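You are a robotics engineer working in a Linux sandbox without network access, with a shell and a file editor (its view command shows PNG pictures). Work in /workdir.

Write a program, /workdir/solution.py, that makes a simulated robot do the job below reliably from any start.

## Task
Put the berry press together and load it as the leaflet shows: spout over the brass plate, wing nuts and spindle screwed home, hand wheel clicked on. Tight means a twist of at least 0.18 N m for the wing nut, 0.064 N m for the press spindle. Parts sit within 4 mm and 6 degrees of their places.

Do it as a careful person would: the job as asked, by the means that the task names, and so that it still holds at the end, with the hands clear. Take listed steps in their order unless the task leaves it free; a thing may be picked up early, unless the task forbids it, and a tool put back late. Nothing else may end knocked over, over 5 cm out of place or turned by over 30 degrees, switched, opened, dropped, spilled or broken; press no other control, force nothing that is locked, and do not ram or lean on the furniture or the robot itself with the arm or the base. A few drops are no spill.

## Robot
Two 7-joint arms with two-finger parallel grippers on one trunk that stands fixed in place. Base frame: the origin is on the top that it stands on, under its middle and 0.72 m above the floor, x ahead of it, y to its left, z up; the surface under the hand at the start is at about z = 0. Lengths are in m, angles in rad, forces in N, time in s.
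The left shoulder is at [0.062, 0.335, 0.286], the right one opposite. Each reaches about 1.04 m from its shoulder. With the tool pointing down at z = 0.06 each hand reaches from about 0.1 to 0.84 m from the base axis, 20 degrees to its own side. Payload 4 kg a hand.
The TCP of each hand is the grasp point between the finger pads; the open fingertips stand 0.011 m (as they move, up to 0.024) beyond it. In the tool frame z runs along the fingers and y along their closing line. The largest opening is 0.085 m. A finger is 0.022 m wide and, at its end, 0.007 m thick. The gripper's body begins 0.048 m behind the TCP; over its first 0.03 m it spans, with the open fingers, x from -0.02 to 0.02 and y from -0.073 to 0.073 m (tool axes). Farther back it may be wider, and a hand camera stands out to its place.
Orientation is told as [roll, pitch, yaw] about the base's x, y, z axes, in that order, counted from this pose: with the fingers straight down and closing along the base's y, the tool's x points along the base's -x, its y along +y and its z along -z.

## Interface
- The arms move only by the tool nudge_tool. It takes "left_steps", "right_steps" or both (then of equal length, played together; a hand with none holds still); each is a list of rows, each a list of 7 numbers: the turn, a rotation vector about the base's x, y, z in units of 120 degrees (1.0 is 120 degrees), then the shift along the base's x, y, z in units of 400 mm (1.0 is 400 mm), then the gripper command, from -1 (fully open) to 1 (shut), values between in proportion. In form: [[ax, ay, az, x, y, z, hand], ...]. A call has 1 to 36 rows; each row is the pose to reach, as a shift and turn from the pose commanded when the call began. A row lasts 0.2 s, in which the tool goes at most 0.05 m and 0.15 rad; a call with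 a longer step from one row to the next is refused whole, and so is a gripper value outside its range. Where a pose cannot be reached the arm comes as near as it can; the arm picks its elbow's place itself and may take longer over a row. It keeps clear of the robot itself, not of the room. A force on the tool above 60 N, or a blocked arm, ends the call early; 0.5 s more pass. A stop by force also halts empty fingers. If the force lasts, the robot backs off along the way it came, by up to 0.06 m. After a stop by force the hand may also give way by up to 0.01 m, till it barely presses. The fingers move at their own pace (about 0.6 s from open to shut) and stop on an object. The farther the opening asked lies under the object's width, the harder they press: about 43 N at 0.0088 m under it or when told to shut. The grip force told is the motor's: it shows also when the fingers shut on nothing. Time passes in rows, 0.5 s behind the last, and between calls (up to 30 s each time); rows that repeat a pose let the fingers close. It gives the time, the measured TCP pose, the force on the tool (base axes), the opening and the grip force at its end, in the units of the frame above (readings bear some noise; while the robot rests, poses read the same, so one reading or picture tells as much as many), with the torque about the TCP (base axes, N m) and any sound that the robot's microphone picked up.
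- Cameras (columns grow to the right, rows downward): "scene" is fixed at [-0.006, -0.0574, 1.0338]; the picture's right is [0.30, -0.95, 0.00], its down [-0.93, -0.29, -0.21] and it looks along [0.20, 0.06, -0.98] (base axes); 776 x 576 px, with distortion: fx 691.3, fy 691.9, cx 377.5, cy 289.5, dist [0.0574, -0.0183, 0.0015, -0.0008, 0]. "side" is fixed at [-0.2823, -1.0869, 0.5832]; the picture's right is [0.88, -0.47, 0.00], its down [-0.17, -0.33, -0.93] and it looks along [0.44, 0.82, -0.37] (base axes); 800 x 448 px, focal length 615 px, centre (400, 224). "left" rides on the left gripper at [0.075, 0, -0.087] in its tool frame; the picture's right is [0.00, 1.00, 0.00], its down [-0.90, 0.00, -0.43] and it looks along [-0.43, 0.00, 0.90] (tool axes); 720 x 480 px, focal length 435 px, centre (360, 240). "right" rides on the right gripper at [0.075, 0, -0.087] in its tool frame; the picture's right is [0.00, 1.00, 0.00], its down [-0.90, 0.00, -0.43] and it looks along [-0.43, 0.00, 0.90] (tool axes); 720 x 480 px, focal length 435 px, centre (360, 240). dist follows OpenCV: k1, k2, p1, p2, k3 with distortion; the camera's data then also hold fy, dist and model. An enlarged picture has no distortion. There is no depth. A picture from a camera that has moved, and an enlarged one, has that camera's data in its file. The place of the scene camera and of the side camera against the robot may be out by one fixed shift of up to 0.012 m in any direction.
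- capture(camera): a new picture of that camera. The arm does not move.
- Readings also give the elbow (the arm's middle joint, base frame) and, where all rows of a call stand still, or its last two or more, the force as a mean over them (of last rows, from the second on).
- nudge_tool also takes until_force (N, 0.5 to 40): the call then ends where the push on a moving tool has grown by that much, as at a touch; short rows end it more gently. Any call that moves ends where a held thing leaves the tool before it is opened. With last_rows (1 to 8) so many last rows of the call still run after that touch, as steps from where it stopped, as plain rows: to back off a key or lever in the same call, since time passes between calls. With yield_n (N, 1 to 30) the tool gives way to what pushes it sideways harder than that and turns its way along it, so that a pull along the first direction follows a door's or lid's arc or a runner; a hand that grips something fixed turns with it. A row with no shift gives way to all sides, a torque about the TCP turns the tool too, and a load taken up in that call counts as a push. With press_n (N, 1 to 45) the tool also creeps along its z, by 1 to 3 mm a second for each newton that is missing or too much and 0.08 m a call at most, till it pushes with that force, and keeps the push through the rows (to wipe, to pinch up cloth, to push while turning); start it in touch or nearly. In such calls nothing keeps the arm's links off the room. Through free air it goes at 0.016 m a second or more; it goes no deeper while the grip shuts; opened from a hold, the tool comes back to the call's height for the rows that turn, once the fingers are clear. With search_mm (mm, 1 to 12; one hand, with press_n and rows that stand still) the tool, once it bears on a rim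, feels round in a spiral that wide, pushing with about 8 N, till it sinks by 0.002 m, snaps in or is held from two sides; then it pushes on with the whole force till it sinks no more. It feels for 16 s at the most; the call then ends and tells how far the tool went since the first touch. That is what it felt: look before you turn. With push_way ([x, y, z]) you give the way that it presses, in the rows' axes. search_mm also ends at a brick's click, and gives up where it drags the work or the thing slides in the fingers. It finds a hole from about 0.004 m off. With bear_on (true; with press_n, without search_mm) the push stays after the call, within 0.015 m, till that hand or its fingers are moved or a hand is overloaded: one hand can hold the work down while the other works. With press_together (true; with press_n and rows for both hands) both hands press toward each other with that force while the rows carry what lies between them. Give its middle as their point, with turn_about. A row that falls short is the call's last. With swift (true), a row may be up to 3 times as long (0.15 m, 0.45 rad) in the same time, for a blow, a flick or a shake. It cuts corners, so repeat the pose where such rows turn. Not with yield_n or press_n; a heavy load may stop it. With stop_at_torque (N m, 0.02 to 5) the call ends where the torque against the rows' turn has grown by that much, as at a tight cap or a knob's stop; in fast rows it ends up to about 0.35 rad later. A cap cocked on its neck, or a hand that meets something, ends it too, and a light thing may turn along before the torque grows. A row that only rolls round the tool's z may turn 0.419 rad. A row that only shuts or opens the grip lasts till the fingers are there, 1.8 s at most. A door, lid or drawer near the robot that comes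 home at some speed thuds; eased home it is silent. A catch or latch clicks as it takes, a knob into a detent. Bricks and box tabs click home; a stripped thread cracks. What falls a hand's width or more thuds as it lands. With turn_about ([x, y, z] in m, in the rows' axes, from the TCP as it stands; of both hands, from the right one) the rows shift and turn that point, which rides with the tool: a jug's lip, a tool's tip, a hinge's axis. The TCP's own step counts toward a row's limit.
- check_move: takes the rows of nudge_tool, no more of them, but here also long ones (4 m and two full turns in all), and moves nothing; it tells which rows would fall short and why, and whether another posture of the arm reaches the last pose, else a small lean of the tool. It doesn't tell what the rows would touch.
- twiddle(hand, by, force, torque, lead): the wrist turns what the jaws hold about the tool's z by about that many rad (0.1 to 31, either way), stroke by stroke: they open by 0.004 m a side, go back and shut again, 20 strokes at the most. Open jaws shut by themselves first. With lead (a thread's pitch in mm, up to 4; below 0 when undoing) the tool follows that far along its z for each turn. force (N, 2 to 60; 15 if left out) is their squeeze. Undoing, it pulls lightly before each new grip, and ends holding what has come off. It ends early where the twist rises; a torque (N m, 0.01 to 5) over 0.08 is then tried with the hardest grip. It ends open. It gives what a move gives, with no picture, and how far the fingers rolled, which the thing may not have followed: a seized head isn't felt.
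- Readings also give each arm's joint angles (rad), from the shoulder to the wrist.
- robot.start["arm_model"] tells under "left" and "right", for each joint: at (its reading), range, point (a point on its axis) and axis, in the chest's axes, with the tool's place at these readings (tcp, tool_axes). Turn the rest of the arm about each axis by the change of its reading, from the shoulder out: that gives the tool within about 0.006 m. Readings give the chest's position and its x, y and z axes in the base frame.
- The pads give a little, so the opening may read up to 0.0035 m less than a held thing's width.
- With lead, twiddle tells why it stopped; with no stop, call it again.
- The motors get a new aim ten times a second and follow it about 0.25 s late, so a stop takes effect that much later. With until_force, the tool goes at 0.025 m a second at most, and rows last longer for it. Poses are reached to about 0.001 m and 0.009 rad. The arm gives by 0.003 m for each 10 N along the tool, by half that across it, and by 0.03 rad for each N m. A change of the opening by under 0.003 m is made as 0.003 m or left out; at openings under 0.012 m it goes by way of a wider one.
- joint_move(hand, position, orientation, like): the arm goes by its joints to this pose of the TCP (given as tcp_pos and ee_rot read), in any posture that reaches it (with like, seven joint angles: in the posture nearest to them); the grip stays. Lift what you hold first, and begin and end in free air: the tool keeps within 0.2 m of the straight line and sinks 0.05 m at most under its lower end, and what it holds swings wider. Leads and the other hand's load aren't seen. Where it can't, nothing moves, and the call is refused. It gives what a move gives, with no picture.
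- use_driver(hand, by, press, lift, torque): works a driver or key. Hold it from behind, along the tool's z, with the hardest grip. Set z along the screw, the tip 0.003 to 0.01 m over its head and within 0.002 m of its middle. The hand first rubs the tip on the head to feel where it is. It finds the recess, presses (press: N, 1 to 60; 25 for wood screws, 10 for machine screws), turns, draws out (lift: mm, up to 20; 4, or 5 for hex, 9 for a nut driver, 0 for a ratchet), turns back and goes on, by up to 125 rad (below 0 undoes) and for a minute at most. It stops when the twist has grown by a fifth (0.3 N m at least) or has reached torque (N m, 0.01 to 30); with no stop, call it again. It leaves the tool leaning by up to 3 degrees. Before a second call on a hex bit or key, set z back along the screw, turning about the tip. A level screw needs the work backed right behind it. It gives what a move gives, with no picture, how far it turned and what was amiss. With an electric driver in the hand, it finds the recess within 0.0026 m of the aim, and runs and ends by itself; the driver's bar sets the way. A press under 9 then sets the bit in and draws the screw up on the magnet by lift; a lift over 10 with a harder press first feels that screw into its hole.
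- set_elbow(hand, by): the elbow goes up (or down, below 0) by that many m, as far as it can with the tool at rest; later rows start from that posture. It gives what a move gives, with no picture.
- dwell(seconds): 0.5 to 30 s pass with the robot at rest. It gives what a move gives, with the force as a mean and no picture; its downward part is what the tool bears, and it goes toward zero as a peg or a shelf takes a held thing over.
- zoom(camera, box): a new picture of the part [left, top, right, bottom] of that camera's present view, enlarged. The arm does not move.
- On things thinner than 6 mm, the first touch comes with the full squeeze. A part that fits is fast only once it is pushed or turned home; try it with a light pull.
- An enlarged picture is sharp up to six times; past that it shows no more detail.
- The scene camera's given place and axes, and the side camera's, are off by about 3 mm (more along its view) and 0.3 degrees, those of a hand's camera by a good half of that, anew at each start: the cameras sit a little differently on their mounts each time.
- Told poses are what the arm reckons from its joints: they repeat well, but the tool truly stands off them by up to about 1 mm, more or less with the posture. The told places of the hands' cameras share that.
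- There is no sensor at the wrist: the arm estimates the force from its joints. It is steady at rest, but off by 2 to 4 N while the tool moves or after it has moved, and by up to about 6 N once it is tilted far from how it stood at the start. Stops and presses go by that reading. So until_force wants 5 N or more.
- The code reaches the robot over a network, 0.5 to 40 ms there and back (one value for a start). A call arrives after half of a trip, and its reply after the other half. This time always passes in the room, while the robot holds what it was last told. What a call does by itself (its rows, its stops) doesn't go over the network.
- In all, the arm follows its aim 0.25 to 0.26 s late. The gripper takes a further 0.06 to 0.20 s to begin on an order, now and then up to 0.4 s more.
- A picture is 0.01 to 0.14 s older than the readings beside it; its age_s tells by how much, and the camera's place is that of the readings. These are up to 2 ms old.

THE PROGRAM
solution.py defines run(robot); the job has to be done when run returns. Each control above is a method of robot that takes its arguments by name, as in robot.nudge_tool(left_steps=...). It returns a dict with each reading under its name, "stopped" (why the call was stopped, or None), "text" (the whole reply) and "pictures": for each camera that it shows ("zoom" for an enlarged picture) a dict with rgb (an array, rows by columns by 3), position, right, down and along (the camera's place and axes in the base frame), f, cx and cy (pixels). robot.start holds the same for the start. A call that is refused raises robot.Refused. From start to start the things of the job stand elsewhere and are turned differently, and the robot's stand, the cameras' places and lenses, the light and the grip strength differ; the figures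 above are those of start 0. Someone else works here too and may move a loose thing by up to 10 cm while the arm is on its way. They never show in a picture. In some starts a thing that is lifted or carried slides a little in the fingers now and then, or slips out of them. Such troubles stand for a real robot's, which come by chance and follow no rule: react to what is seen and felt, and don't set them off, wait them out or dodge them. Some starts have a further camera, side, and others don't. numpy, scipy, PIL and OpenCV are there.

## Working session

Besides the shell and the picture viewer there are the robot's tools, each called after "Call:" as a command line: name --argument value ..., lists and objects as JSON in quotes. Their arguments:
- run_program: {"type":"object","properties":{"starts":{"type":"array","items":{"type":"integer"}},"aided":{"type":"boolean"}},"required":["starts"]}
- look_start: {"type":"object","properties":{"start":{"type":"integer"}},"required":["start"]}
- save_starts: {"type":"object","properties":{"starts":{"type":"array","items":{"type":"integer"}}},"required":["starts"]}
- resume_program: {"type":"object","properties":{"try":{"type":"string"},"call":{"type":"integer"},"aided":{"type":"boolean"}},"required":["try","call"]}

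Start 0 reads:
time: 0.0
left_tcp_pos: [0.3674, 0.0816, 0.3524]
left_ee_rot: [-0.002, 0.0, 0.0]
left_force: [0.0, 0.0, 0.0]
left_torque: [0.0, 0.0, 0.0]
left_finger_gap: 0.0852
left_gripper_force: 0.0
left_joint angles: [0.464, 0.211, -0.267, 1.484, 0.054, 1.454, 2.409]
left_elbow: [0.14, 0.2959, 0.6978]
right_tcp_pos: [0.3669, -0.2773, 0.3396]
right_ee_rot: [0.0, 0.0, -0.001]
right_force: [0.0, 0.0, 0.0]
right_torque: [0.0, 0.0, 0.0]
right_finger_gap: 0.0852
right_gripper_force: 0.0
right_joint angles: [2.012, -0.524, 1.251, 1.777, 0.494, 1.548, 2.321]
right_elbow: [0.1569, -0.5109, 0.653]
chest position: [-0.0001, 0.0, 0.286]
chest axes: [[1.0, -0.0002, 0.0], [0.0002, 1.0, 0.0], [0.0, 0.0, 1.0]]
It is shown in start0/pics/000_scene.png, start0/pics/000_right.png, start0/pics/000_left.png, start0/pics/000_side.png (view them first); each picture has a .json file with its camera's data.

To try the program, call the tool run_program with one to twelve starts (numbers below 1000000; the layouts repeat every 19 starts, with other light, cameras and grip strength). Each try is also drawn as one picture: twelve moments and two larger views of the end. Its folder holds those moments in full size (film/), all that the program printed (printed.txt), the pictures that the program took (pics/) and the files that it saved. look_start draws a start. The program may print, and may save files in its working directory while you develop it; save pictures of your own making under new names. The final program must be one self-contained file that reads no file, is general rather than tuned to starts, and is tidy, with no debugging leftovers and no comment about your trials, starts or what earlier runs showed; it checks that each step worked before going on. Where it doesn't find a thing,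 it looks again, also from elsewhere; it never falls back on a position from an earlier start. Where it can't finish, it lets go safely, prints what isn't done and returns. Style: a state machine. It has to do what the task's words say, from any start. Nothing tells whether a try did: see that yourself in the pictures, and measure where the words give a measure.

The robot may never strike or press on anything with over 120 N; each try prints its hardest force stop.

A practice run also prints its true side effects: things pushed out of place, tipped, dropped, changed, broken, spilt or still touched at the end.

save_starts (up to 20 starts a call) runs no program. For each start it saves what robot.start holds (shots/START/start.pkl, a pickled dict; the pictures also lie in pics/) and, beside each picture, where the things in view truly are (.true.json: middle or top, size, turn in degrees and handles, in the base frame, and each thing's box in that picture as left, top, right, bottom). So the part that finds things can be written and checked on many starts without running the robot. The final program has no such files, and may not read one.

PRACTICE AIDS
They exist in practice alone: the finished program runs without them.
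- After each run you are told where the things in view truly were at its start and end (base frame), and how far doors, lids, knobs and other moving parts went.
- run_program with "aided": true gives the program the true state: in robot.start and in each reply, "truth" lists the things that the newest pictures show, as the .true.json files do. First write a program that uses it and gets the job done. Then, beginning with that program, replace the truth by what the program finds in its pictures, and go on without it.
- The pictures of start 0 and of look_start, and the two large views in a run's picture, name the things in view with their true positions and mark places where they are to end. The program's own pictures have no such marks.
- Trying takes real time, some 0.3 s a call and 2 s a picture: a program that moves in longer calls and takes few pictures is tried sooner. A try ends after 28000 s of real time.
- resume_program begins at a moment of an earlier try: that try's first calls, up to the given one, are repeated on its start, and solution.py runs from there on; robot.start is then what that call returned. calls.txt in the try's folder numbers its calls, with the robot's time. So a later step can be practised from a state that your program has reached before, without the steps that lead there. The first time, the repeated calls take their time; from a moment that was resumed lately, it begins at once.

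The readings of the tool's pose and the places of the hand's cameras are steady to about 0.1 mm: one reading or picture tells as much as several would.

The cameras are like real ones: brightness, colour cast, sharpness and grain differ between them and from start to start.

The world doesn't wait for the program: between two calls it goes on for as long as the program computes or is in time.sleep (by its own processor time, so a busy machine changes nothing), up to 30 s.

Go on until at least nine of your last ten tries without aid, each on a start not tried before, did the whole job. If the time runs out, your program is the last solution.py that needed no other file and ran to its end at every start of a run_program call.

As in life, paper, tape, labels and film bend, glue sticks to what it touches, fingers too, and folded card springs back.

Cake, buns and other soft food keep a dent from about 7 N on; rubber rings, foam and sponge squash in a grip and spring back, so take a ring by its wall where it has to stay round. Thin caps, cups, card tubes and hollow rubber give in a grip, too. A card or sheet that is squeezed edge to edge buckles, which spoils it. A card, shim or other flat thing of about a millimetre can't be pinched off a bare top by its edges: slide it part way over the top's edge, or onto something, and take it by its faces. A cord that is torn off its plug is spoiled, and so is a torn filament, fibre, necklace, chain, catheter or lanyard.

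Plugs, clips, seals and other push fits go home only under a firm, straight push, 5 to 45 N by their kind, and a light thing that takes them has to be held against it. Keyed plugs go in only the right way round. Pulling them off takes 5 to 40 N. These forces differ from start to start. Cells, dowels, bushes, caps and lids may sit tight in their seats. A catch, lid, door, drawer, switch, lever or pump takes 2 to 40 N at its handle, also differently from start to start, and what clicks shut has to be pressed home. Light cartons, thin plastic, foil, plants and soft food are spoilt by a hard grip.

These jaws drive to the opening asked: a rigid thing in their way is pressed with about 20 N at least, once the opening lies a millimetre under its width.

```bash
cd /workdir; ls -laR . | head -60; nproc; free -g
```

```text
.:
total 16
drwxr-xr-x  4 agent agent 4096 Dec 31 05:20 .
drwxr-xr-x 22 root  root  4096 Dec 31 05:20 ..
drwxr-xr-x  2 agent agent 4096 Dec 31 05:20 pics
drwxr-xr-x  3 agent agent 4096 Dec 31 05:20 start0

./pics:
total 8
drwxr-xr-x 2 agent agent 4096 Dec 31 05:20 .
drwxr-xr-x 4 agent agent 4096 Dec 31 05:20 ..

./start0:
total 12
drwxr-xr-x 3 agent agent 4096 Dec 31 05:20 .
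drwxr-xr-x 4 agent agent 4096 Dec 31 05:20 ..
drwxr-xr-x 2 agent agent 4096 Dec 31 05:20 pics

./start0/pics:
total 2328
drwxr-xr-x 2 agent agent   4096 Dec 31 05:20 .
drwxr-xr-x 3 agent agent   4096 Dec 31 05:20 ..
-rw-r--r-- 1 agent agent    193 Jan  1  1970 000_left.json
-rw-r--r-- 1 agent agent 447085 Jan  1  1970 000_left.png
-rw-r--r-- 1 agent agent    194 Jan  1  1970 000_right.json
-rw-r--r-- 1 agent agent 464270 Jan  1  1970 000_right.png
-rw-r--r-- 1 agent agent    276 Jan  1  1970 000_scene.json
-rw-r--r-- 1 agent agent 766679 Jan  1  1970 000_scene.png
-rw-r--r-- 1 agent agent    199 Jan  1  1970 000_side.json
-rw-r--r-- 1 agent agent 671133 Jan  1  1970 000_side.png
2
               total        used        free      shared  buff/cache   available
Mem:               3           0           3           0           0           3
Swap:              0           0           0
```

View /workdir/start0/pics/000_scene.png

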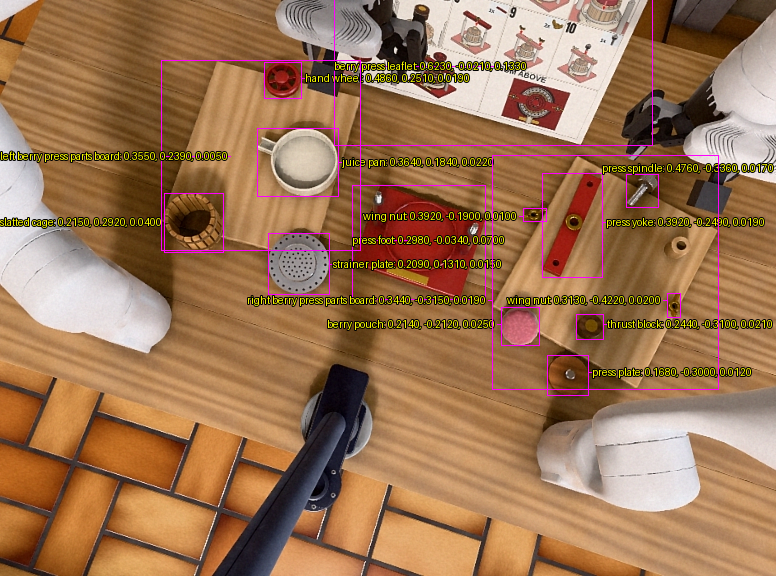

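View /workdir/start0/pics/000_right.png

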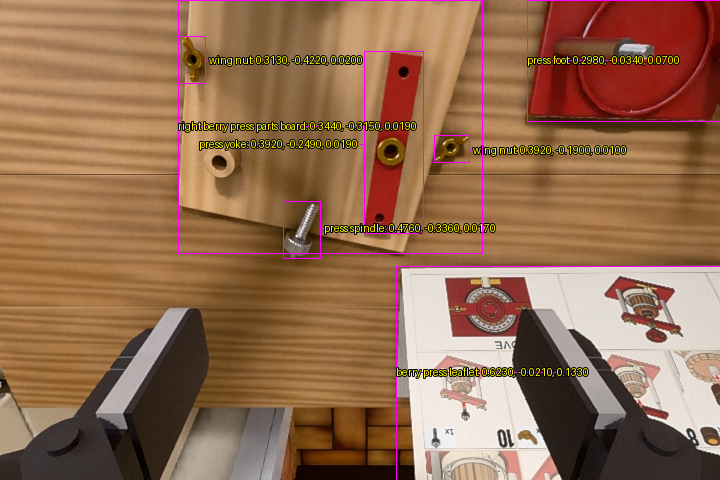

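View /workdir/start0/pics/000_left.png

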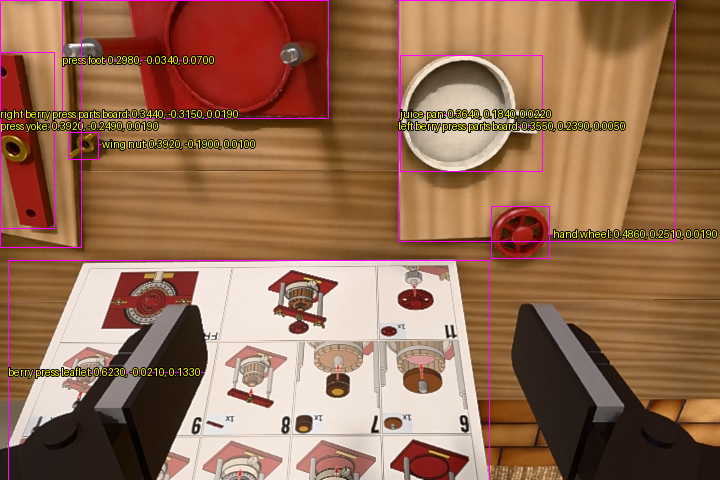

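View /workdir/start0/pics/000_side.png

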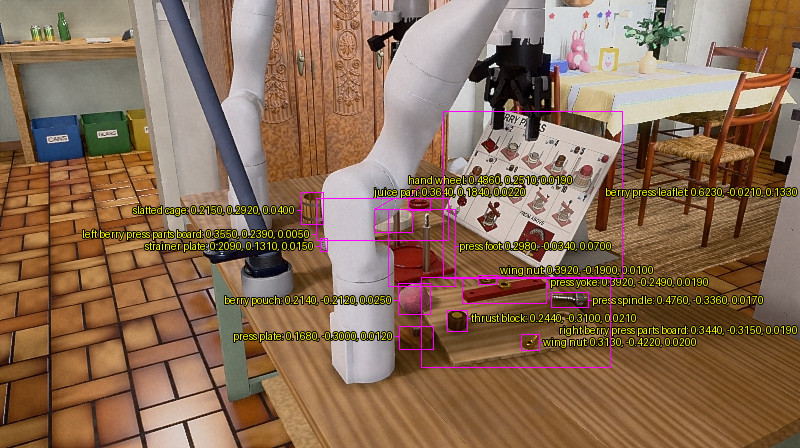

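Call:
save_starts --starts '[0,1,2,3,4,5,6,7,8,9,10,11,12,13,14,15,16,17,18,19]'

```text
shots/0: start.pkl, pics/000_scene.true.json, pics/000_right.true.json, pics/000_left.true.json, pics/000_side.true.json
shots/1: start.pkl, pics/000_scene.true.json, pics/000_right.true.json, pics/000_left.true.json, pics/000_side.true.json
shots/2: start.pkl, pics/000_scene.true.json, pics/000_right.true.json, pics/000_left.true.json, pics/000_side.true.json
shots/3: start.pkl, pics/000_scene.true.json, pics/000_right.true.json, pics/000_left.true.json, pics/000_side.true.json
shots/4: start.pkl, pics/000_scene.true.json, pics/000_right.true.json, pics/000_left.true.json, pics/000_side.true.json
shots/5: start.pkl, pics/000_scene.true.json, pics/000_right.true.json, pics/000_left.true.json, pics/000_side.true.json
shots/6: start.pkl, pics/000_scene.true.json, pics/000_right.true.json, pics/000_left.true.json, pics/000_side.true.json
shots/7: start.pkl, pics/000_scene.true.json, pics/000_right.true.json, pics/000_left.true.json, pics/000_side.true.json
shots/8: start.pkl, pics/000_scene.true.json, pics/000_right.true.json, pics/000_left.true.json, pics/000_side.true.json
shots/9: start.pkl, pics/000_scene.true.json, pics/000_right.true.json, pics/000_left.true.json, pics/000_side.true.json
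shots/10: start.pkl, pics/000_scene.true.json, pics/000_right.true.json, pics/000_left.true.json, pics/000_side.true.json
shots/11: start.pkl, pics/000_scene.true.json, pics/000_right.true.json, pics/000_left.true.json, pics/000_side.true.json
shots/12: start.pkl, pics/000_scene.true.json, pics/000_right.true.json, pics/000_left.true.json, pics/000_side.true.json
shots/13: start.pkl, pics/000_scene.true.json, pics/000_right.true.json, pics/000_left.true.json, pics/000_side.true.json
shots/14: start.pkl, pics/000_scene.true.json, pics/000_right.true.json, pics/000_left.true.json, pics/000_side.true.json
shots/15: start.pkl, pics/000_scene.true.json, pics/000_right.true.json, pics/000_left.true.json, pics/000_side.true.json
shots/16: start.pkl, pics/000_scene.true.json, pics/000_right.true.json, pics/000_left.true.json, pics/000_side.true.json
shots/17: start.pkl, pics/000_scene.true.json, pics/000_right.true.json, pics/000_left.true.json, pics/000_side.true.json
shots/18: start.pkl, pics/000_scene.true.json, pics/000_right.true.json, pics/000_left.true.json, pics/000_side.true.json
shots/19: start.pkl, pics/000_scene.true.json, pics/000_right.true.json, pics/000_left.true.json, pics/000_side.true.json
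```

```bash
cd /workdir; cat start0/pics/*.json; python3 -V; pip list 2>/dev/null; which gcc g++ cc
```

```text
{"position": [0.2925, 0.0826, 0.44], "right": [-0.0006, 1.0, -0.0023], "down": [0.903, 0.0015, 0.4297], "along": [0.4297, -0.0017, -0.903], "f": 435.0, "cx": 360.0, "cy": 240.0, "age_s": 0.126}{"position": [0.2909, -0.2778, 0.4271], "right": [0.0018, 1.0, 0.001], "down": [0.9028, -0.002, 0.4301], "along": [0.4301, 0.0002, -0.9028], "f": 435.0, "cx": 360.0, "cy": 240.0, "age_s": 0.109}{"position": [-0.006, -0.0574, 1.0338], "right": [0.2992, -0.9542, 0.0], "down": [-0.9323, -0.2924, -0.213], "along": [0.2033, 0.0637, -0.977], "f": 691.3, "cx": 377.5, "cy": 289.5, "fy": 691.9, "dist": [0.0574, -0.0183, 0.0015, -0.0008, 0], "model": "radial", "age_s": 0.113}{"position": [-0.2823, -1.0869, 0.5832], "right": [0.8826, -0.4701, 0.0], "down": [-0.1744, -0.3274, -0.9286], "along": [0.4366, 0.8196, -0.371], "f": 615.4, "cx": 400.0, "cy": 224.0, "age_s": 0.116}Python 3.13.15which: no gcc in (/usr/local/sbin:/usr/local/bin:/usr/sbin:/usr/bin:/sbin:/bin)
which: no g++ in (/usr/local/sbin:/usr/local/bin:/usr/sbin:/usr/bin:/sbin:/bin)
which: no cc in (/usr/local/sbin:/usr/local/bin:/usr/sbin:/usr/bin:/sbin:/bin)
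```

```bash
cd /workdir; ls shots/0 shots/0/pics; cat shots/0/pics/000_scene.true.json; python3 -c "
import pickle,numpy,scipy,cv2,PIL
print(numpy.__version__,scipy.__version__,cv2.__version__,PIL.__version__)
s=pickle.load(open('shots/0/start.pkl','rb'))
for k,v in s.items():
    if k=='pictures':
        for c,p in v.items(): print(c,{a:(b if a!='rgb' else b.shape) for a,b in p.items()})
    else: print(k,repr(v))
"; python3 -c "help('modules')" 2>/dev/null | head -80
```

```text
shots/0:
pics
start.pkl

shots/0/pics:
000_left.json
000_left.png
000_left.true.json
000_right.json
000_right.png
000_right.true.json
000_scene.json
000_scene.png
000_scene.true.json
000_side.json
000_side.png
000_side.true.json
{"time_s": 0.0, "things": [{"name": "press foot", "centre": [0.298, -0.034, 0.07], "size": [0.172, 0.134, 0.139], "yaw": -92.0, "tilt": 0, "foot_top_z": [0.0, 0.139], "box": [352, 185, 485, 299]}, {"name": "juice pan", "centre": [0.364, 0.184, 0.022], "size": [0.102, 0.127, 0.024], "yaw": 174.0, "tilt": 0, "foot_top_z": [0.01, 0.034], "box": [257, 128, 338, 196]}, {"name": "strainer plate", "centre": [0.209, 0.131, 0.015], "size": [0.092, 0.092, 0.014], "yaw": -17.0, "tilt": 11, "foot_top_z": [-0.003, 0.033], "box": [268, 233, 329, 294]}, {"name": "slatted cage", "centre": [0.215, 0.292, 0.04], "size": [0.073, 0.073, 0.06], "yaw": 26.0, "tilt": 0, "foot_top_z": [0.01, 0.07], "box": [164, 193, 223, 252]}, {"name": "berry pouch", "centre": [0.214, -0.212, 0.025], "size": [0.054, 0.054, 0.036], "yaw": 1.0, "tilt": 26, "foot_top_z": [-0.005, 0.056], "box": [501, 307, 539, 345]}, {"name": "press plate", "centre": [0.168, -0.3, 0.012], "size": [0.058, 0.058, 0.024], "yaw": -87.0, "tilt": 0, "foot_top_z": [0.0, 0.024], "box": [547, 355, 588, 395]}, {"name": "thrust block",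 "centre": [0.244, -0.31, 0.021], "size": [0.034, 0.034, 0.022], "yaw": 135.0, "tilt": 0, "foot_top_z": [0.01, 0.032], "box": [576, 314, 603, 339]}, {"name": "press yoke", "centre": [0.392, -0.249, 0.019], "size": [0.168, 0.028, 0.018], "yaw": 172.0, "tilt": 0, "foot_top_z": [0.01, 0.028], "box": [542, 173, 602, 277]}, {"name": "wing nut", "centre": [0.313, -0.422, 0.02], "size": [0.036, 0.016, 0.019], "yaw": 4.0, "tilt": 0, "foot_top_z": [0.01, 0.029], "box": [667, 293, 680, 317]}, {"name": "wing nut", "centre": [0.392, -0.19, 0.01], "size": [0.036, 0.016, 0.019], "yaw": -52.0, "tilt": 0, "foot_top_z": [0.0, 0.019], "box": [523, 208, 546, 221]}, {"name": "press spindle", "centre": [0.476, -0.336, 0.017], "size": [0.028, 0.028, 0.069], "yaw": -22.0, "tilt": 97, "foot_top_z": [-0.002, 0.035], "box": [626, 174, 658, 207]}, {"name": "hand wheel", "centre": [0.486, 0.251, 0.019], "size": [0.058, 0.058, 0.017], "yaw": 1.0, "tilt": 0, "foot_top_z": [0.01, 0.027], "box": [264, 62, 301, 98]}, {"name": "right berry press parts board", "centre": [0.344, -0.315, 0.019], "size": [0.24, 0.28, 0.038], "yaw": -103.0, "tilt": 0, "foot_top_z": [0.0, 0.038], "box": [492, 155, 718, 389]}, {"name": "berry press leaflet", "centre": [0.623, -0.021, 0.133], "size": [0.42, 0.193, 0.265], "yaw": -90.0, "tilt": 0, "foot_top_z": [0.0, 0.265], "box": [334, -10, 652, 145]}, {"name": "left berry press parts board", "centre": [0.355, 0.239, 0.005], "size": [0.24, 0.28, 0.01], "yaw": -88.0, "tilt": 0, "foot_top_z": [0.0, 0.01], "box": [161, 60, 360, 250]}]}2.3.5 1.16.1 4.12.0 12.3.0
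stopped None
text 'time: 0.0\nleft_tcp_pos: [0.3674, 0.0816, 0.3524]\nleft_ee_rot: [-0.002, 0.0, 0.0]\nleft_force: [0.0, 0.0, 0.0]\nleft_torque: [0.0, 0.0, 0.0]\nleft_finger_gap: 0.0852\nleft_gripper_force: 0.0\nleft_joint angles: [0.464, 0.211, -0.267, 1.484, 0.054, 1.454, 2.409]\nleft_elbow: [0.14, 0.2959, 0.6978]\nright_tcp_pos: [0.3669, -0.2773, 0.3396]\nright_ee_rot: [0.0, 0.0, -0.001]\nright_force: [0.0, 0.0, 0.0]\nright_torque: [0.0, 0.0, 0.0]\nright_finger_gap: 0.0852\nright_gripper_force: 0.0\nright_joint angles: [2.012, -0.524, 1.251, 1.777, 0.494, 1.548, 2.321]\nright_elbow: [0.1569, -0.5109, 0.653]\nchest position: [-0.0001, 0.0, 0.286]\nchest axes: [[1.0, -0.0002, 0.0], [0.0002, 1.0, 0.0], [0.0, 0.0, 1.0]]'
time 0.0
left_tcp_pos [0.3674, 0.0816, 0.3524]
left_ee_rot [-0.002, 0.0, 0.0]
left_force [0.0, 0.0, 0.0]
left_torque [0.0, 0.0, 0.0]
left_finger_gap 0.0852
left_gripper_force 0.0
left_joint angles [0.464, 0.211, -0.267, 1.484, 0.054, 1.454, 2.409]
left_elbow [0.14, 0.2959, 0.6978]
right_tcp_pos [0.3669, -0.2773, 0.3396]
right_ee_rot [0.0, 0.0, -0.001]
right_force [0.0, 0.0, 0.0]
right_torque [0.0, 0.0, 0.0]
right_finger_gap 0.0852
right_gripper_force 0.0
right_joint angles [2.012, -0.524, 1.251, 1.777, 0.494, 1.548, 2.321]
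right_elbow [0.1569, -0.5109, 0.653]
chest position [-0.0001, 0.0, 0.286]
chest axes [[1.0, -0.0002, 0.0], [0.0002, 1.0, 0.0], [0.0, 0.0, 1.0]]
scene {'position': array([-0.006 , -0.0574,  1.0338]), 'right': array([ 0.2992, -0.9542,  0.    ]), 'down': array([-0.9323, -0.2924, -0.213 ]), 'along': array([ 0.2033,  0.0637, -0.977 ]), 'f': 691.3, 'cx': 377.5, 'cy': 289.5, 'fy': 691.9, 'dist': array([ 0.0574, -0.0183,  0.0015, -0.0008,  0.    ]), 'model': 'radial', 'age_s': 0.113, 'rgb': (576, 776, 3)}
right {'position': array([ 0.2909, -0.2778,  0.4271]), 'right': array([0.0018, 1.    , 0.001 ]), 'down': array([ 0.9028, -0.002 ,  0.4301]), 'along': array([ 4.301e-01,  2.000e-04, -9.028e-01]), 'f': 435.0, 'cx': 360.0, 'cy': 240.0, 'age_s': 0.109, 'rgb': (480, 720, 3)}
left {'position': array([0.2925, 0.0826, 0.44  ]), 'right': array([-6.0e-04,  1.0e+00, -2.3e-03]), 'down': array([0.903 , 0.0015, 0.4297]), 'along': array([ 0.4297, -0.0017, -0.903 ]), 'f': 435.0, 'cx': 360.0, 'cy': 240.0, 'age_s': 0.126, 'rgb': (480, 720, 3)}
side {'position': array([-0.2823, -1.0869,  0.5832]), 'right': array([ 0.8826, -0.4701,  0.    ]), 'down': array([-0.1744, -0.3274, -0.9286]), 'along': array([ 0.4366,  0.8196, -0.371 ]), 'f': 615.4, 'cx': 400.0, 'cy': 224.0, 'age_s': 0.116, 'rgb': (448, 800, 3)}
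arm_model {'left': {'at': [0.46478, 0.21031, -0.26704, 1.48318, 0.05393, 1.45386, 2.40838], 'range': [[-3.05433, 3.05433], [-2.19911, 2.19911], [-3.05433, 3.05433], [0.03491, 2.53073], [-3.05433, 3.05433], [-2.04204, 2.04204], [-3.05433, 3.05433]], 'point': [[0.06, 0.33, -0.1283], [0.0624, 0.3348, 0.0], [0.1045, 0.3208, 0.2058], [0.1396, 0.2964, 0.4119], [0.2893, 0.1531, 0.3882], [0.3674, 0.0826, 0.376], [0.3673, 0.0821, 0.2086]], 'axis': [[0.0, 0.0, -1.0], [0.4482, 0.8939, 0.0], [0.1867, -0.0936, 0.9779], [0.663, 0.7466, -0.0551], [0.7385, -0.6643, -0.1151], [0.6686, 0.7436, -0.0016], [0.0001, -0.0022, -1.0]], 'slides': [False, False, False, False, False, False, False], 'tcp': [0.3673, 0.0818, 0.0665], 'tool_axes': [[-1.0, -0.0008, -0.0001], [-0.0008, 1.0, -0.0022], [0.0001, -0.0022, -1.0]]}, 'right': {'at': [2.01271, -0.52395, 1.25088, 1.77605, 0.49463, 1.54758, 2.32042], 'range': [[-3.05433, 3.05433], [-2.19911, 2.19911], [-3.05433, 3.05433], [0.03491, 2.53073], [-3.05433, 3.05433], [-2.04204, 2.04204], [-3.05433, 3.05433]], 'point': [[0.06, -0.33, -0.1283], [0.0649, -0.3277, 0.0], [0.1156, -0.4201, 0.1822], [0.1566, -0.5114, 0.3674], [0.2948, -0.3552, 0.3657], [0.3669, -0.2777, 0.3634], [0.3669, -0.2774, 0.1959]], 'axis': [[0.0, 0.0, 1.0], [-0.9039, -0.4277, 0.0], [-0.214, 0.4522, -0.8659], [-0.6359, 0.6084, 0.4749], [-0.6824, -0.7307, 0.0224], [-0.7308, 0.6825, 0.0003], [-0.0003, -0.0008, 1.0]], 'slides': [False, False, False, False, False, False, False], 'tcp': [0.3669, -0.2773, 0.0539], 'tool_axes': [[-1.0, 0.0015, -0.0003], [0.0015, 1.0, 0.0008], [0.0003, 0.0008, -1.0]]}}

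Please wait a moment while I gather a list of all available modules...

OpenGL              _stat               fcntl               readline
PIL                 _statistics         filecmp             reprlib
__future__          _string             fileinput           resource
__hello__           _strptime           fnmatch             rlcompleter
__phello__          _struct             fractions           robot_link
_abc                _suggestions        fsspec              runpy
_aix_support        _symtable           ftplib              sched
_android_support    _sysconfig          functools           scipy
_apple_support      _sysconfigdata__linux_x86_64-linux-gnu gc                  secrets
_ast                _testbuffer         genericpath         select
_asyncio            _testcapi           getopt              selectors
_bisect             _testclinic         getpass             shelve
_blake2             _testclinic_limited gettext             shlex
_bz2                _testexternalinspection glfw                shutil
_codecs             _testimportmultiple glob                signal
_codecs_cn          _testinternalcapi   graphlib            site
_codecs_hk          _testlimitedcapi    grp                 smtplib
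_codecs_iso2022     _testmultiphase     gzip                socket
_codecs_jp          _testsinglephase    hashlib             socketserver
_codecs_kr          _thread             heapq               sqlite3
_codecs_tw          _threading_local    hmac                sre_compile
_collections        _tokenize           html                sre_constants
_collections_abc    _tracemalloc        http                sre_parse
_colorize           _typing             idlelib             ssl
_compat_pickle      _uuid               imaplib             stat
_compression        _warnings           importlib           statistics
_contextvars        _weakref            importlib_resources string
_csv                _weakrefset         inspect             stringprep
_ctypes             _xxtestfuzz         io                  struct
_ctypes_test        _zoneinfo           ipaddress           subprocess
_curses             abc                 itertools           symtable
_curses_panel       absl                json                sys
_datetime           antigravity         keyword             sysconfig
_dbm                argparse            linecache           syslog
_decimal            array               locale              tabnanny
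_elementtree        ast                 logging             tarfile
_functools          asyncio             lzma                tempfile
_gdbm               atexit              mailbox             termios
_hashlib            base64              marshal             test
_heapq              bdb                 math                textwrap
_imp                binascii            mimetypes           this
_interpchannels     bisect              mmap                threading
_interpqueues       builtins            modulefinder        time
_interpreters       bz2                 mujoco              timeit
_io                 cProfile            multiprocessing     tkinter
_ios_support        calendar            netrc               token
_json               cmath               ntpath              tokenize
_locale             cmd                 nturl2path          tomllib
_lsprof             code                numbers             trace
_lzma               codecs              numpy               traceback
_markupbase         codeop              opcode              tracemalloc
_md5                collections         operator            tty
_multibytecodec     colorsys            optparse            turtle
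_multiprocessing    compileall          os                  turtledemo
_opcode             concurrent          pathlib             types
_opcode_metadata    configparser        pdb                 typing
_operator           contextlib          pickle              typing_extensions
_osx_support        contextvars         pickletools         unicodedata
_pickle             copy                pkgutil             unittest
_posixshmem         copyreg             platform            urllib
_posixsubprocess    csv                 plistlib            uuid
_py_abc             ctypes              poplib              venv
_pydatetime         curses              posix               warnings
_pydecimal          cv2                 posixpath           wave
_pyio               dataclasses         pprint              weakref
_pylong             datetime            profile             webbrowser
_pyrepl             dbm                 pstats              wsgiref
_queue              decimal             pty                 xml
_random             difflib             pwd                 xmlrpc
_sha1               dis                 py_compile          xxlimited
_sha2               doctest             pyclbr              xxlimited_35
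_sha3               email               pydoc               xxsubtype
_signal             encodings           pydoc_data          zipapp
_sitebuiltins       ensurepip           pyexpat             zipfile
_socket             enum                queue               zipimport
_sqlite3            errno               quopri              zipp
_sre                etils               random              zlib
```

```bash
cd /workdir; mkdir -p dev view; cat > dev/mont.py <<'E'
import sys,cv2,numpy as np
def mont(files,cols,out,scale=1.0,labels=None):
    ims=[cv2.imread(f) if isinstance(f,str) else f for f in files]
    h=max(i.shape[0] for i in ims);w=max(i.shape[1] for i in ims)
    rows=(len(ims)+cols-1)//cols
    M=np.zeros((rows*h,cols*w,3),np.uint8)
    for k,i in enumerate(ims):
        i=i.copy()
        l=labels[k] if labels else (files[k] if isinstance(files[k],str) else '')
        cv2.putText(i,str(l)[-34:],(4,16),0,0.5,(0,255,0),1)
        M[k//cols*h:k//cols*h+i.shape[0],k%cols*w:k%cols*w+i.shape[1]]=i
    if scale!=1: M=cv2.resize(M,None,fx=scale,fy=scale,interpolation=cv2.INTER_AREA)
    cv2.imwrite(out,M)
if __name__=='__main__':
    mont(sys.argv[4:],int(sys.argv[2]),sys.argv[1],float(sys.argv[3]))
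E
python3 dev/mont.py view/a.png 3 0.85 shots/{1,2,3,4,5,6}/pics/000_scene.png
python3 dev/mont.py view/b.png 3 0.85 shots/{7,8,9,10,11,12}/pics/000_scene.png
python3 dev/mont.py view/c.png 3 0.85 shots/{13,14,15,16,17,18}/pics/000_scene.png
python3 - <<'E'
import json
from collections import defaultdict
D=defaultdict(list)
for s in range(20):
    for t in json.load(open(f'/workdir/shots/{s}/pics/000_scene.true.json'))['things']:
        D[t['name']].append((s,t))
for n,l in D.items():
    print(n,len(l), set(tuple(t['size']) for s,t in l))
    print('  ', ' | '.join(f"{s}:{t['centre'][0]:.2f},{t['centre'][1]:.2f},{t['centre'][2]:.3f} y{t['yaw']:.0f}"+(f" t{t['tilt']}" if t['tilt'] else '') for s,t in l))
E
```

```text
press foot 20 {(0.172, 0.134, 0.139)}
   0:0.30,-0.03,0.070 y-92 | 1:0.21,0.06,0.070 y-179 | 2:0.32,0.10,0.070 y-159 | 3:0.28,-0.04,0.070 y-167 | 4:0.32,0.02,0.070 y-90 | 5:0.36,-0.06,0.070 y96 | 6:0.24,0.07,0.070 y-76 | 7:0.34,0.13,0.070 y-111 | 8:0.25,0.05,0.070 y42 | 9:0.23,-0.04,0.070 y-23 | 10:0.32,-0.02,0.070 y144 | 11:0.40,-0.02,0.070 y19 | 12:0.28,-0.02,0.070 y79 | 13:0.40,-0.09,0.070 y94 | 14:0.31,-0.04,0.070 y160 | 15:0.37,-0.04,0.070 y-80 | 16:0.35,-0.02,0.070 y-100 | 17:0.34,-0.05,0.070 y79 | 18:0.25,0.06,0.070 y-113 | 19:0.30,-0.03,0.070 y-92
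juice pan 20 {(0.102, 0.127, 0.024)}
   0:0.36,0.18,0.022 y174 | 1:0.38,0.22,0.022 y-101 | 2:0.37,0.32,0.022 y-154 | 3:0.35,0.17,0.022 y-50 | 4:0.40,0.22,0.022 y-155 | 5:0.42,0.16,0.022 y-171 | 6:0.42,0.21,0.022 y108 | 7:0.35,0.38,0.022 y56 | 8:0.42,0.28,0.022 y-11 | 9:0.31,0.32,0.022 y88 | 10:0.38,0.22,0.022 y-25 | 11:0.41,0.17,0.022 y-145 | 12:0.43,0.18,0.022 y-147 | 13:0.42,0.14,0.022 y-147 | 14:0.41,0.17,0.022 y-148 | 15:0.43,0.19,0.022 y-144 | 16:0.42,0.19,0.022 y-149 | 17:0.41,0.14,0.022 y58 | 18:0.43,0.28,0.022 y-144 | 19:0.36,0.18,0.022 y174
strainer plate 20 {(0.092, 0.092, 0.014)}
   0:0.21,0.13,0.015 y-17 t11 | 1:0.22,0.23,0.017 y-175 | 2:0.24,0.28,0.017 y-88 | 3:0.20,0.19,0.015 y80 t10 | 4:0.23,0.22,0.017 y161 | 5:0.17,0.15,0.007 y-50 | 6:0.21,0.26,0.015 y-48 t10 | 7:0.20,0.32,0.014 y-177 t9 | 8:0.21,0.27,0.017 y-120 | 9:0.26,0.17,0.017 y-117 | 10:0.21,0.21,0.017 y-92 | 11:0.25,0.15,0.017 y-6 | 12:0.26,0.16,0.017 y28 | 13:0.19,0.21,0.013 y-1 t8 | 14:0.20,0.17,0.017 y163 t12 | 15:0.21,0.19,0.015 y24 t10 | 16:0.24,0.17,0.017 y71 | 17:0.20,0.19,0.014 y-155 t10 | 18:0.21,0.25,0.015 y-24 t10 | 19:0.21,0.13,0.015 y-17 t11
slatted cage 20 {(0.073, 0.073, 0.06)}
   0:0.21,0.29,0.040 y26 | 1:0.16,0.43,0.036 y-78 t11 | 2:0.19,0.44,0.036 y126 t10 | 3:0.20,0.33,0.036 y134 t10 | 4:0.21,0.35,0.040 y-150 | 5:0.21,0.29,0.038 y52 t14 | 6:0.22,0.40,0.040 y-130 | 7:0.17,0.47,0.036 y35 t9 | 8:0.24,0.46,0.040 y-139 | 9:0.17,0.32,0.035 y-136 t8 | 10:0.20,0.37,0.036 y-101 t9 | 11:0.25,0.36,0.037 y32 t12 | 12:0.21,0.32,0.037 y100 t13 | 13:0.24,0.34,0.036 y25 t10 | 14:0.20,0.36,0.035 y-128 t9 | 15:0.25,0.35,0.040 y-132 | 16:0.23,0.37,0.036 y-118 t11 | 17:0.22,0.37,0.036 y4 t9 | 18:0.21,0.42,0.037 y159 t12 | 19:0.21,0.29,0.040 y26
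berry pouch 20 {(0.054, 0.054, 0.036)}
   0:0.21,-0.21,0.025 y1 t26 | 1:0.21,-0.08,0.028 y-23 | 2:0.20,-0.06,0.023 y56 t16 | 3:0.25,-0.22,0.028 y-113 | 4:0.18,-0.19,0.018 y80 | 5:0.23,-0.18,0.028 y-114 | 6:0.26,-0.12,0.028 y-75 | 7:0.20,-0.04,0.024 y54 t18 | 8:0.28,-0.18,0.028 y-85 | 9:0.20,-0.20,0.024 y-122 t18 | 10:0.25,-0.19,0.028 y78 | 11:0.22,-0.23,0.028 y1 | 12:0.18,-0.22,0.018 y169 | 13:0.17,-0.30,0.018 y3 | 14:0.18,-0.19,0.018 y83 | 15:0.17,-0.28,0.018 y-171 | 16:0.16,-0.21,0.018 y63 | 17:0.17,-0.28,0.018 y-2 | 18:0.20,-0.12,0.023 y46 t17 | 19:0.21,-0.21,0.025 y1 t26
press plate 20 {(0.058, 0.058, 0.024)}
   0:0.17,-0.30,0.012 y-87 | 1:0.20,-0.35,0.012 y17 | 2:0.17,-0.17,0.012 y51 | 3:0.25,-0.46,0.012 y-16 | 4:0.19,-0.33,0.017 y25 t12 | 5:0.19,-0.41,0.017 y136 t11 | 6:0.18,-0.27,0.012 y80 | 7:0.22,-0.26,0.022 y-165 | 8:0.18,-0.20,0.012 y102 | 9:0.26,-0.30,0.022 y-90 | 10:0.17,-0.38,0.012 y-27 | 11:0.25,-0.31,0.022 y-98 | 12:0.17,-0.41,0.012 y9 | 13:0.25,-0.39,0.022 y64 | 14:0.17,-0.40,0.012 y38 | 15:0.27,-0.31,0.022 y-89 | 16:0.26,-0.30,0.022 y-90 | 17:0.27,-0.30,0.022 y-89 | 18:0.26,-0.20,0.022 y-90 | 19:0.17,-0.30,0.012 y-87
thrust block 20 {(0.034, 0.034, 0.022)}
   0:0.24,-0.31,0.021 y135 | 1:0.13,-0.21,0.011 y42 | 2:0.20,-0.31,0.011 y3 | 3:0.18,-0.36,0.011 y-56 | 4:0.21,-0.40,0.011 y-13 | 5:0.18,-0.30,0.011 y27 | 6:0.22,-0.34,0.011 y-15 | 7:0.20,-0.18,0.016 y-169 t22 | 8:0.26,-0.35,0.011 y-23 | 9:0.21,-0.40,0.018 y54 t30 | 10:0.19,-0.30,0.011 y66 | 11:0.17,-0.39,0.011 y-36 | 12:0.19,-0.31,0.011 y-77 | 13:0.24,-0.48,0.016 y-47 t21 | 14:0.28,-0.36,0.021 y-80 | 15:0.23,-0.46,0.011 y169 | 16:0.23,-0.37,0.021 y147 | 17:0.27,-0.40,0.021 y139 | 18:0.22,-0.28,0.021 y-20 | 19:0.24,-0.31,0.021 y135
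press yoke 20 {(0.168, 0.028, 0.018)}
   0:0.39,-0.25,0.019 y172 | 1:0.43,-0.27,0.019 y106 | 2:0.33,-0.14,0.019 y-54 | 3:0.35,-0.41,0.019 y-77 | 4:0.35,-0.31,0.019 y-120 | 5:0.33,-0.40,0.019 y98 | 6:0.47,-0.24,0.019 y-176 | 7:0.34,-0.14,0.019 y-90 | 8:0.32,-0.27,0.019 y156 | 9:0.34,-0.29,0.019 y-90 | 10:0.33,-0.35,0.019 y99 | 11:0.38,-0.42,0.019 y-68 | 12:0.34,-0.29,0.019 y-90 | 13:0.37,-0.37,0.019 y-69 | 14:0.40,-0.42,0.017 y12 t15 | 15:0.35,-0.30,0.019 y-89 | 16:0.36,-0.33,0.019 y-98 | 17:0.35,-0.29,0.019 y-89 | 18:0.35,-0.32,0.018 y84 t6 | 19:0.39,-0.25,0.019 y172
wing nut 40 {(0.036, 0.016, 0.019)}
   0:0.31,-0.42,0.020 y4 | 0:0.39,-0.19,0.010 y-52 | 1:0.28,-0.20,0.020 y97 | 1:0.26,-0.30,0.020 y-26 | 2:0.45,-0.25,0.020 y70 | 2:0.43,-0.18,0.020 y-74 | 3:0.47,-0.27,0.020 y-40 | 3:0.40,-0.24,0.020 y-116 | 4:0.51,-0.22,0.010 y-154 t9 | 4:0.34,-0.11,0.011 y-93 t18 | 5:0.51,-0.35,0.008 y76 t90 | 5:0.44,-0.28,0.020 y-166 | 6:0.37,-0.17,0.020 y-132 | 6:0.38,-0.06,0.012 y128 t26 | 7:0.29,-0.00,0.007 y-157 t122 | 7:0.39,-0.01,0.010 y161 | 8:0.47,-0.11,0.020 y-76 | 8:0.37,-0.12,0.020 y102 | 9:0.51,-0.30,0.013 y-12 t49 | 9:0.47,-0.22,0.020 y-166 | 10:0.35,-0.15,0.007 y-169 t122 | 10:0.51,-0.28,0.012 y-44 t28 | 11:0.43,-0.20,0.012 y114 t25 | 11:0.48,-0.36,0.020 y-41 | 12:0.39,-0.21,0.020 y-45 | 12:0.46,-0.24,0.020 y-142 | 13:0.52,-0.41,0.007 y-86 t122 | 13:0.48,-0.24,0.020 y-154 | 14:0.38,-0.34,0.020 y135 | 14:0.49,-0.35,0.020 y-101 | 15:0.47,-0.27,0.020 y66 | 15:0.39,-0.18,0.020 y-3 | 16:0.36,-0.15,0.008 y9 t90 | 16:0.48,-0.25,0.020 y64 | 17:0.47,-0.20,0.020 y86 | 17:0.39,-0.40,0.020 y-130 | 18:0.43,-0.34,0.007 y15 t122 | 18:0.46,-0.23,0.020 y159 | 19:0.31,-0.42,0.020 y4 | 19:0.39,-0.19,0.010 y-52
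press spindle 20 {(0.028, 0.028, 0.069)}
   0:0.48,-0.34,0.017 y-22 t97 | 1:0.33,-0.30,0.019 y-31 t71 | 2:0.50,0.01,0.013 y70 t85 | 3:0.38,-0.14,0.011 y90 t80 | 4:0.45,-0.36,0.017 y-151 t99 | 5:0.51,-0.38,0.019 y18 t66 | 6:0.50,-0.29,0.016 y-9 t94 | 7:0.59,-0.15,0.012 y-18 t79 | 8:0.50,-0.17,0.019 y-27 t66 | 9:0.46,-0.42,0.015 y-54 t94 | 10:0.43,-0.42,0.015 y-135 t95 | 11:0.42,-0.32,0.022 y-73 t79 | 12:0.35,-0.17,0.015 y47 t94 | 13:0.52,-0.34,0.016 y45 t71 | 14:0.37,-0.15,0.011 y123 t80 | 15:0.51,-0.34,0.015 y44 t94 | 16:0.46,-0.36,0.022 y111 t79 | 17:0.41,-0.35,0.021 y76 t80 | 18:0.35,-0.15,0.021 y36 t80 | 19:0.48,-0.34,0.017 y-22 t97
hand wheel 20 {(0.058, 0.058, 0.017)}
   0:0.49,0.25,0.019 y1 | 1:0.40,0.40,0.019 y-90 | 2:0.48,0.48,0.019 y-32 | 3:0.38,0.37,0.015 y-76 t16 | 4:0.41,0.41,0.019 y11 | 5:0.45,0.34,0.019 y7 | 6:0.43,0.44,0.019 y-174 | 7:0.36,0.51,0.019 y151 | 8:0.36,0.46,0.019 y-95 | 9:0.46,0.17,0.019 y11 | 10:0.32,0.36,0.016 y-173 t18 | 11:0.39,0.33,0.019 y-119 | 12:0.50,0.33,0.019 y148 | 13:0.40,0.32,0.016 y-167 t18 | 14:0.40,0.35,0.015 y-2 t15 | 15:0.37,0.33,0.019 y142 | 16:0.49,0.32,0.019 y-96 | 17:0.46,0.28,0.019 y-138 | 18:0.34,0.44,0.019 y121 | 19:0.49,0.25,0.019 y1
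right berry press parts board 20 {(0.24, 0.28, 0.038)}
   0:0.34,-0.32,0.019 y-103 | 1:0.30,-0.19,0.019 y-90 | 2:0.36,-0.14,0.019 y-90 | 3:0.37,-0.30,0.019 y-90 | 4:0.36,-0.24,0.019 y-90 | 5:0.36,-0.29,0.019 y-90 | 6:0.36,-0.20,0.019 y-90 | 7:0.36,-0.14,0.019 y-90 | 8:0.36,-0.20,0.019 y-90 | 9:0.36,-0.29,0.019 y-90 | 10:0.36,-0.29,0.019 y-90 | 11:0.34,-0.32,0.019 y-98 | 12:0.36,-0.29,0.019 y-90 | 13:0.36,-0.34,0.019 y-90 | 14:0.36,-0.29,0.019 y-90 | 15:0.36,-0.30,0.019 y-89 | 16:0.36,-0.29,0.019 y-90 | 17:0.37,-0.29,0.019 y-89 | 18:0.36,-0.20,0.019 y-90 | 19:0.34,-0.32,0.019 y-103
berry press leaflet 20 {(0.42, 0.193, 0.265)}
   0:0.62,-0.02,0.133 y-90 | 1:0.57,0.07,0.133 y-90 | 2:0.62,0.12,0.133 y-90 | 3:0.62,-0.03,0.133 y-90 | 4:0.62,0.02,0.133 y-90 | 5:0.62,-0.03,0.133 y-89 | 6:0.62,0.04,0.133 y-90 | 7:0.62,0.16,0.133 y-90 | 8:0.62,0.12,0.133 y-90 | 9:0.63,0.00,0.133 y-90 | 10:0.62,-0.03,0.133 y-90 | 11:0.62,-0.03,0.133 y-90 | 12:0.62,-0.02,0.133 y-90 | 13:0.62,-0.08,0.133 y-90 | 14:0.63,-0.04,0.133 y-91 | 15:0.62,-0.03,0.133 y-90 | 16:0.62,-0.06,0.133 y-89 | 17:0.62,-0.03,0.133 y-90 | 18:0.62,0.07,0.133 y-90 | 19:0.62,-0.02,0.133 y-90
left berry press parts board 20 {(0.24, 0.28, 0.01)}
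   0:0.35,0.24,0.005 y-88 | 1:0.31,0.32,0.005 y-90 | 2:0.36,0.38,0.005 y-87 | 3:0.36,0.23,0.005 y-90 | 4:0.32,0.30,0.005 y-87 | 5:0.36,0.24,0.005 y-91 | 6:0.35,0.32,0.005 y-85 | 7:0.35,0.41,0.005 y-83 | 8:0.34,0.36,0.005 y-93 | 9:0.35,0.28,0.005 y-86 | 10:0.35,0.23,0.005 y-94 | 11:0.34,0.22,0.005 y-90 | 12:0.36,0.23,0.005 y-92 | 13:0.36,0.19,0.005 y-92 | 14:0.35,0.23,0.005 y-93 | 15:0.36,0.24,0.005 y-89 | 16:0.35,0.24,0.005 y-94 | 17:0.36,0.23,0.005 y-92 | 18:0.36,0.33,0.005 y-89 | 19:0.35,0.24,0.005 y-88
```

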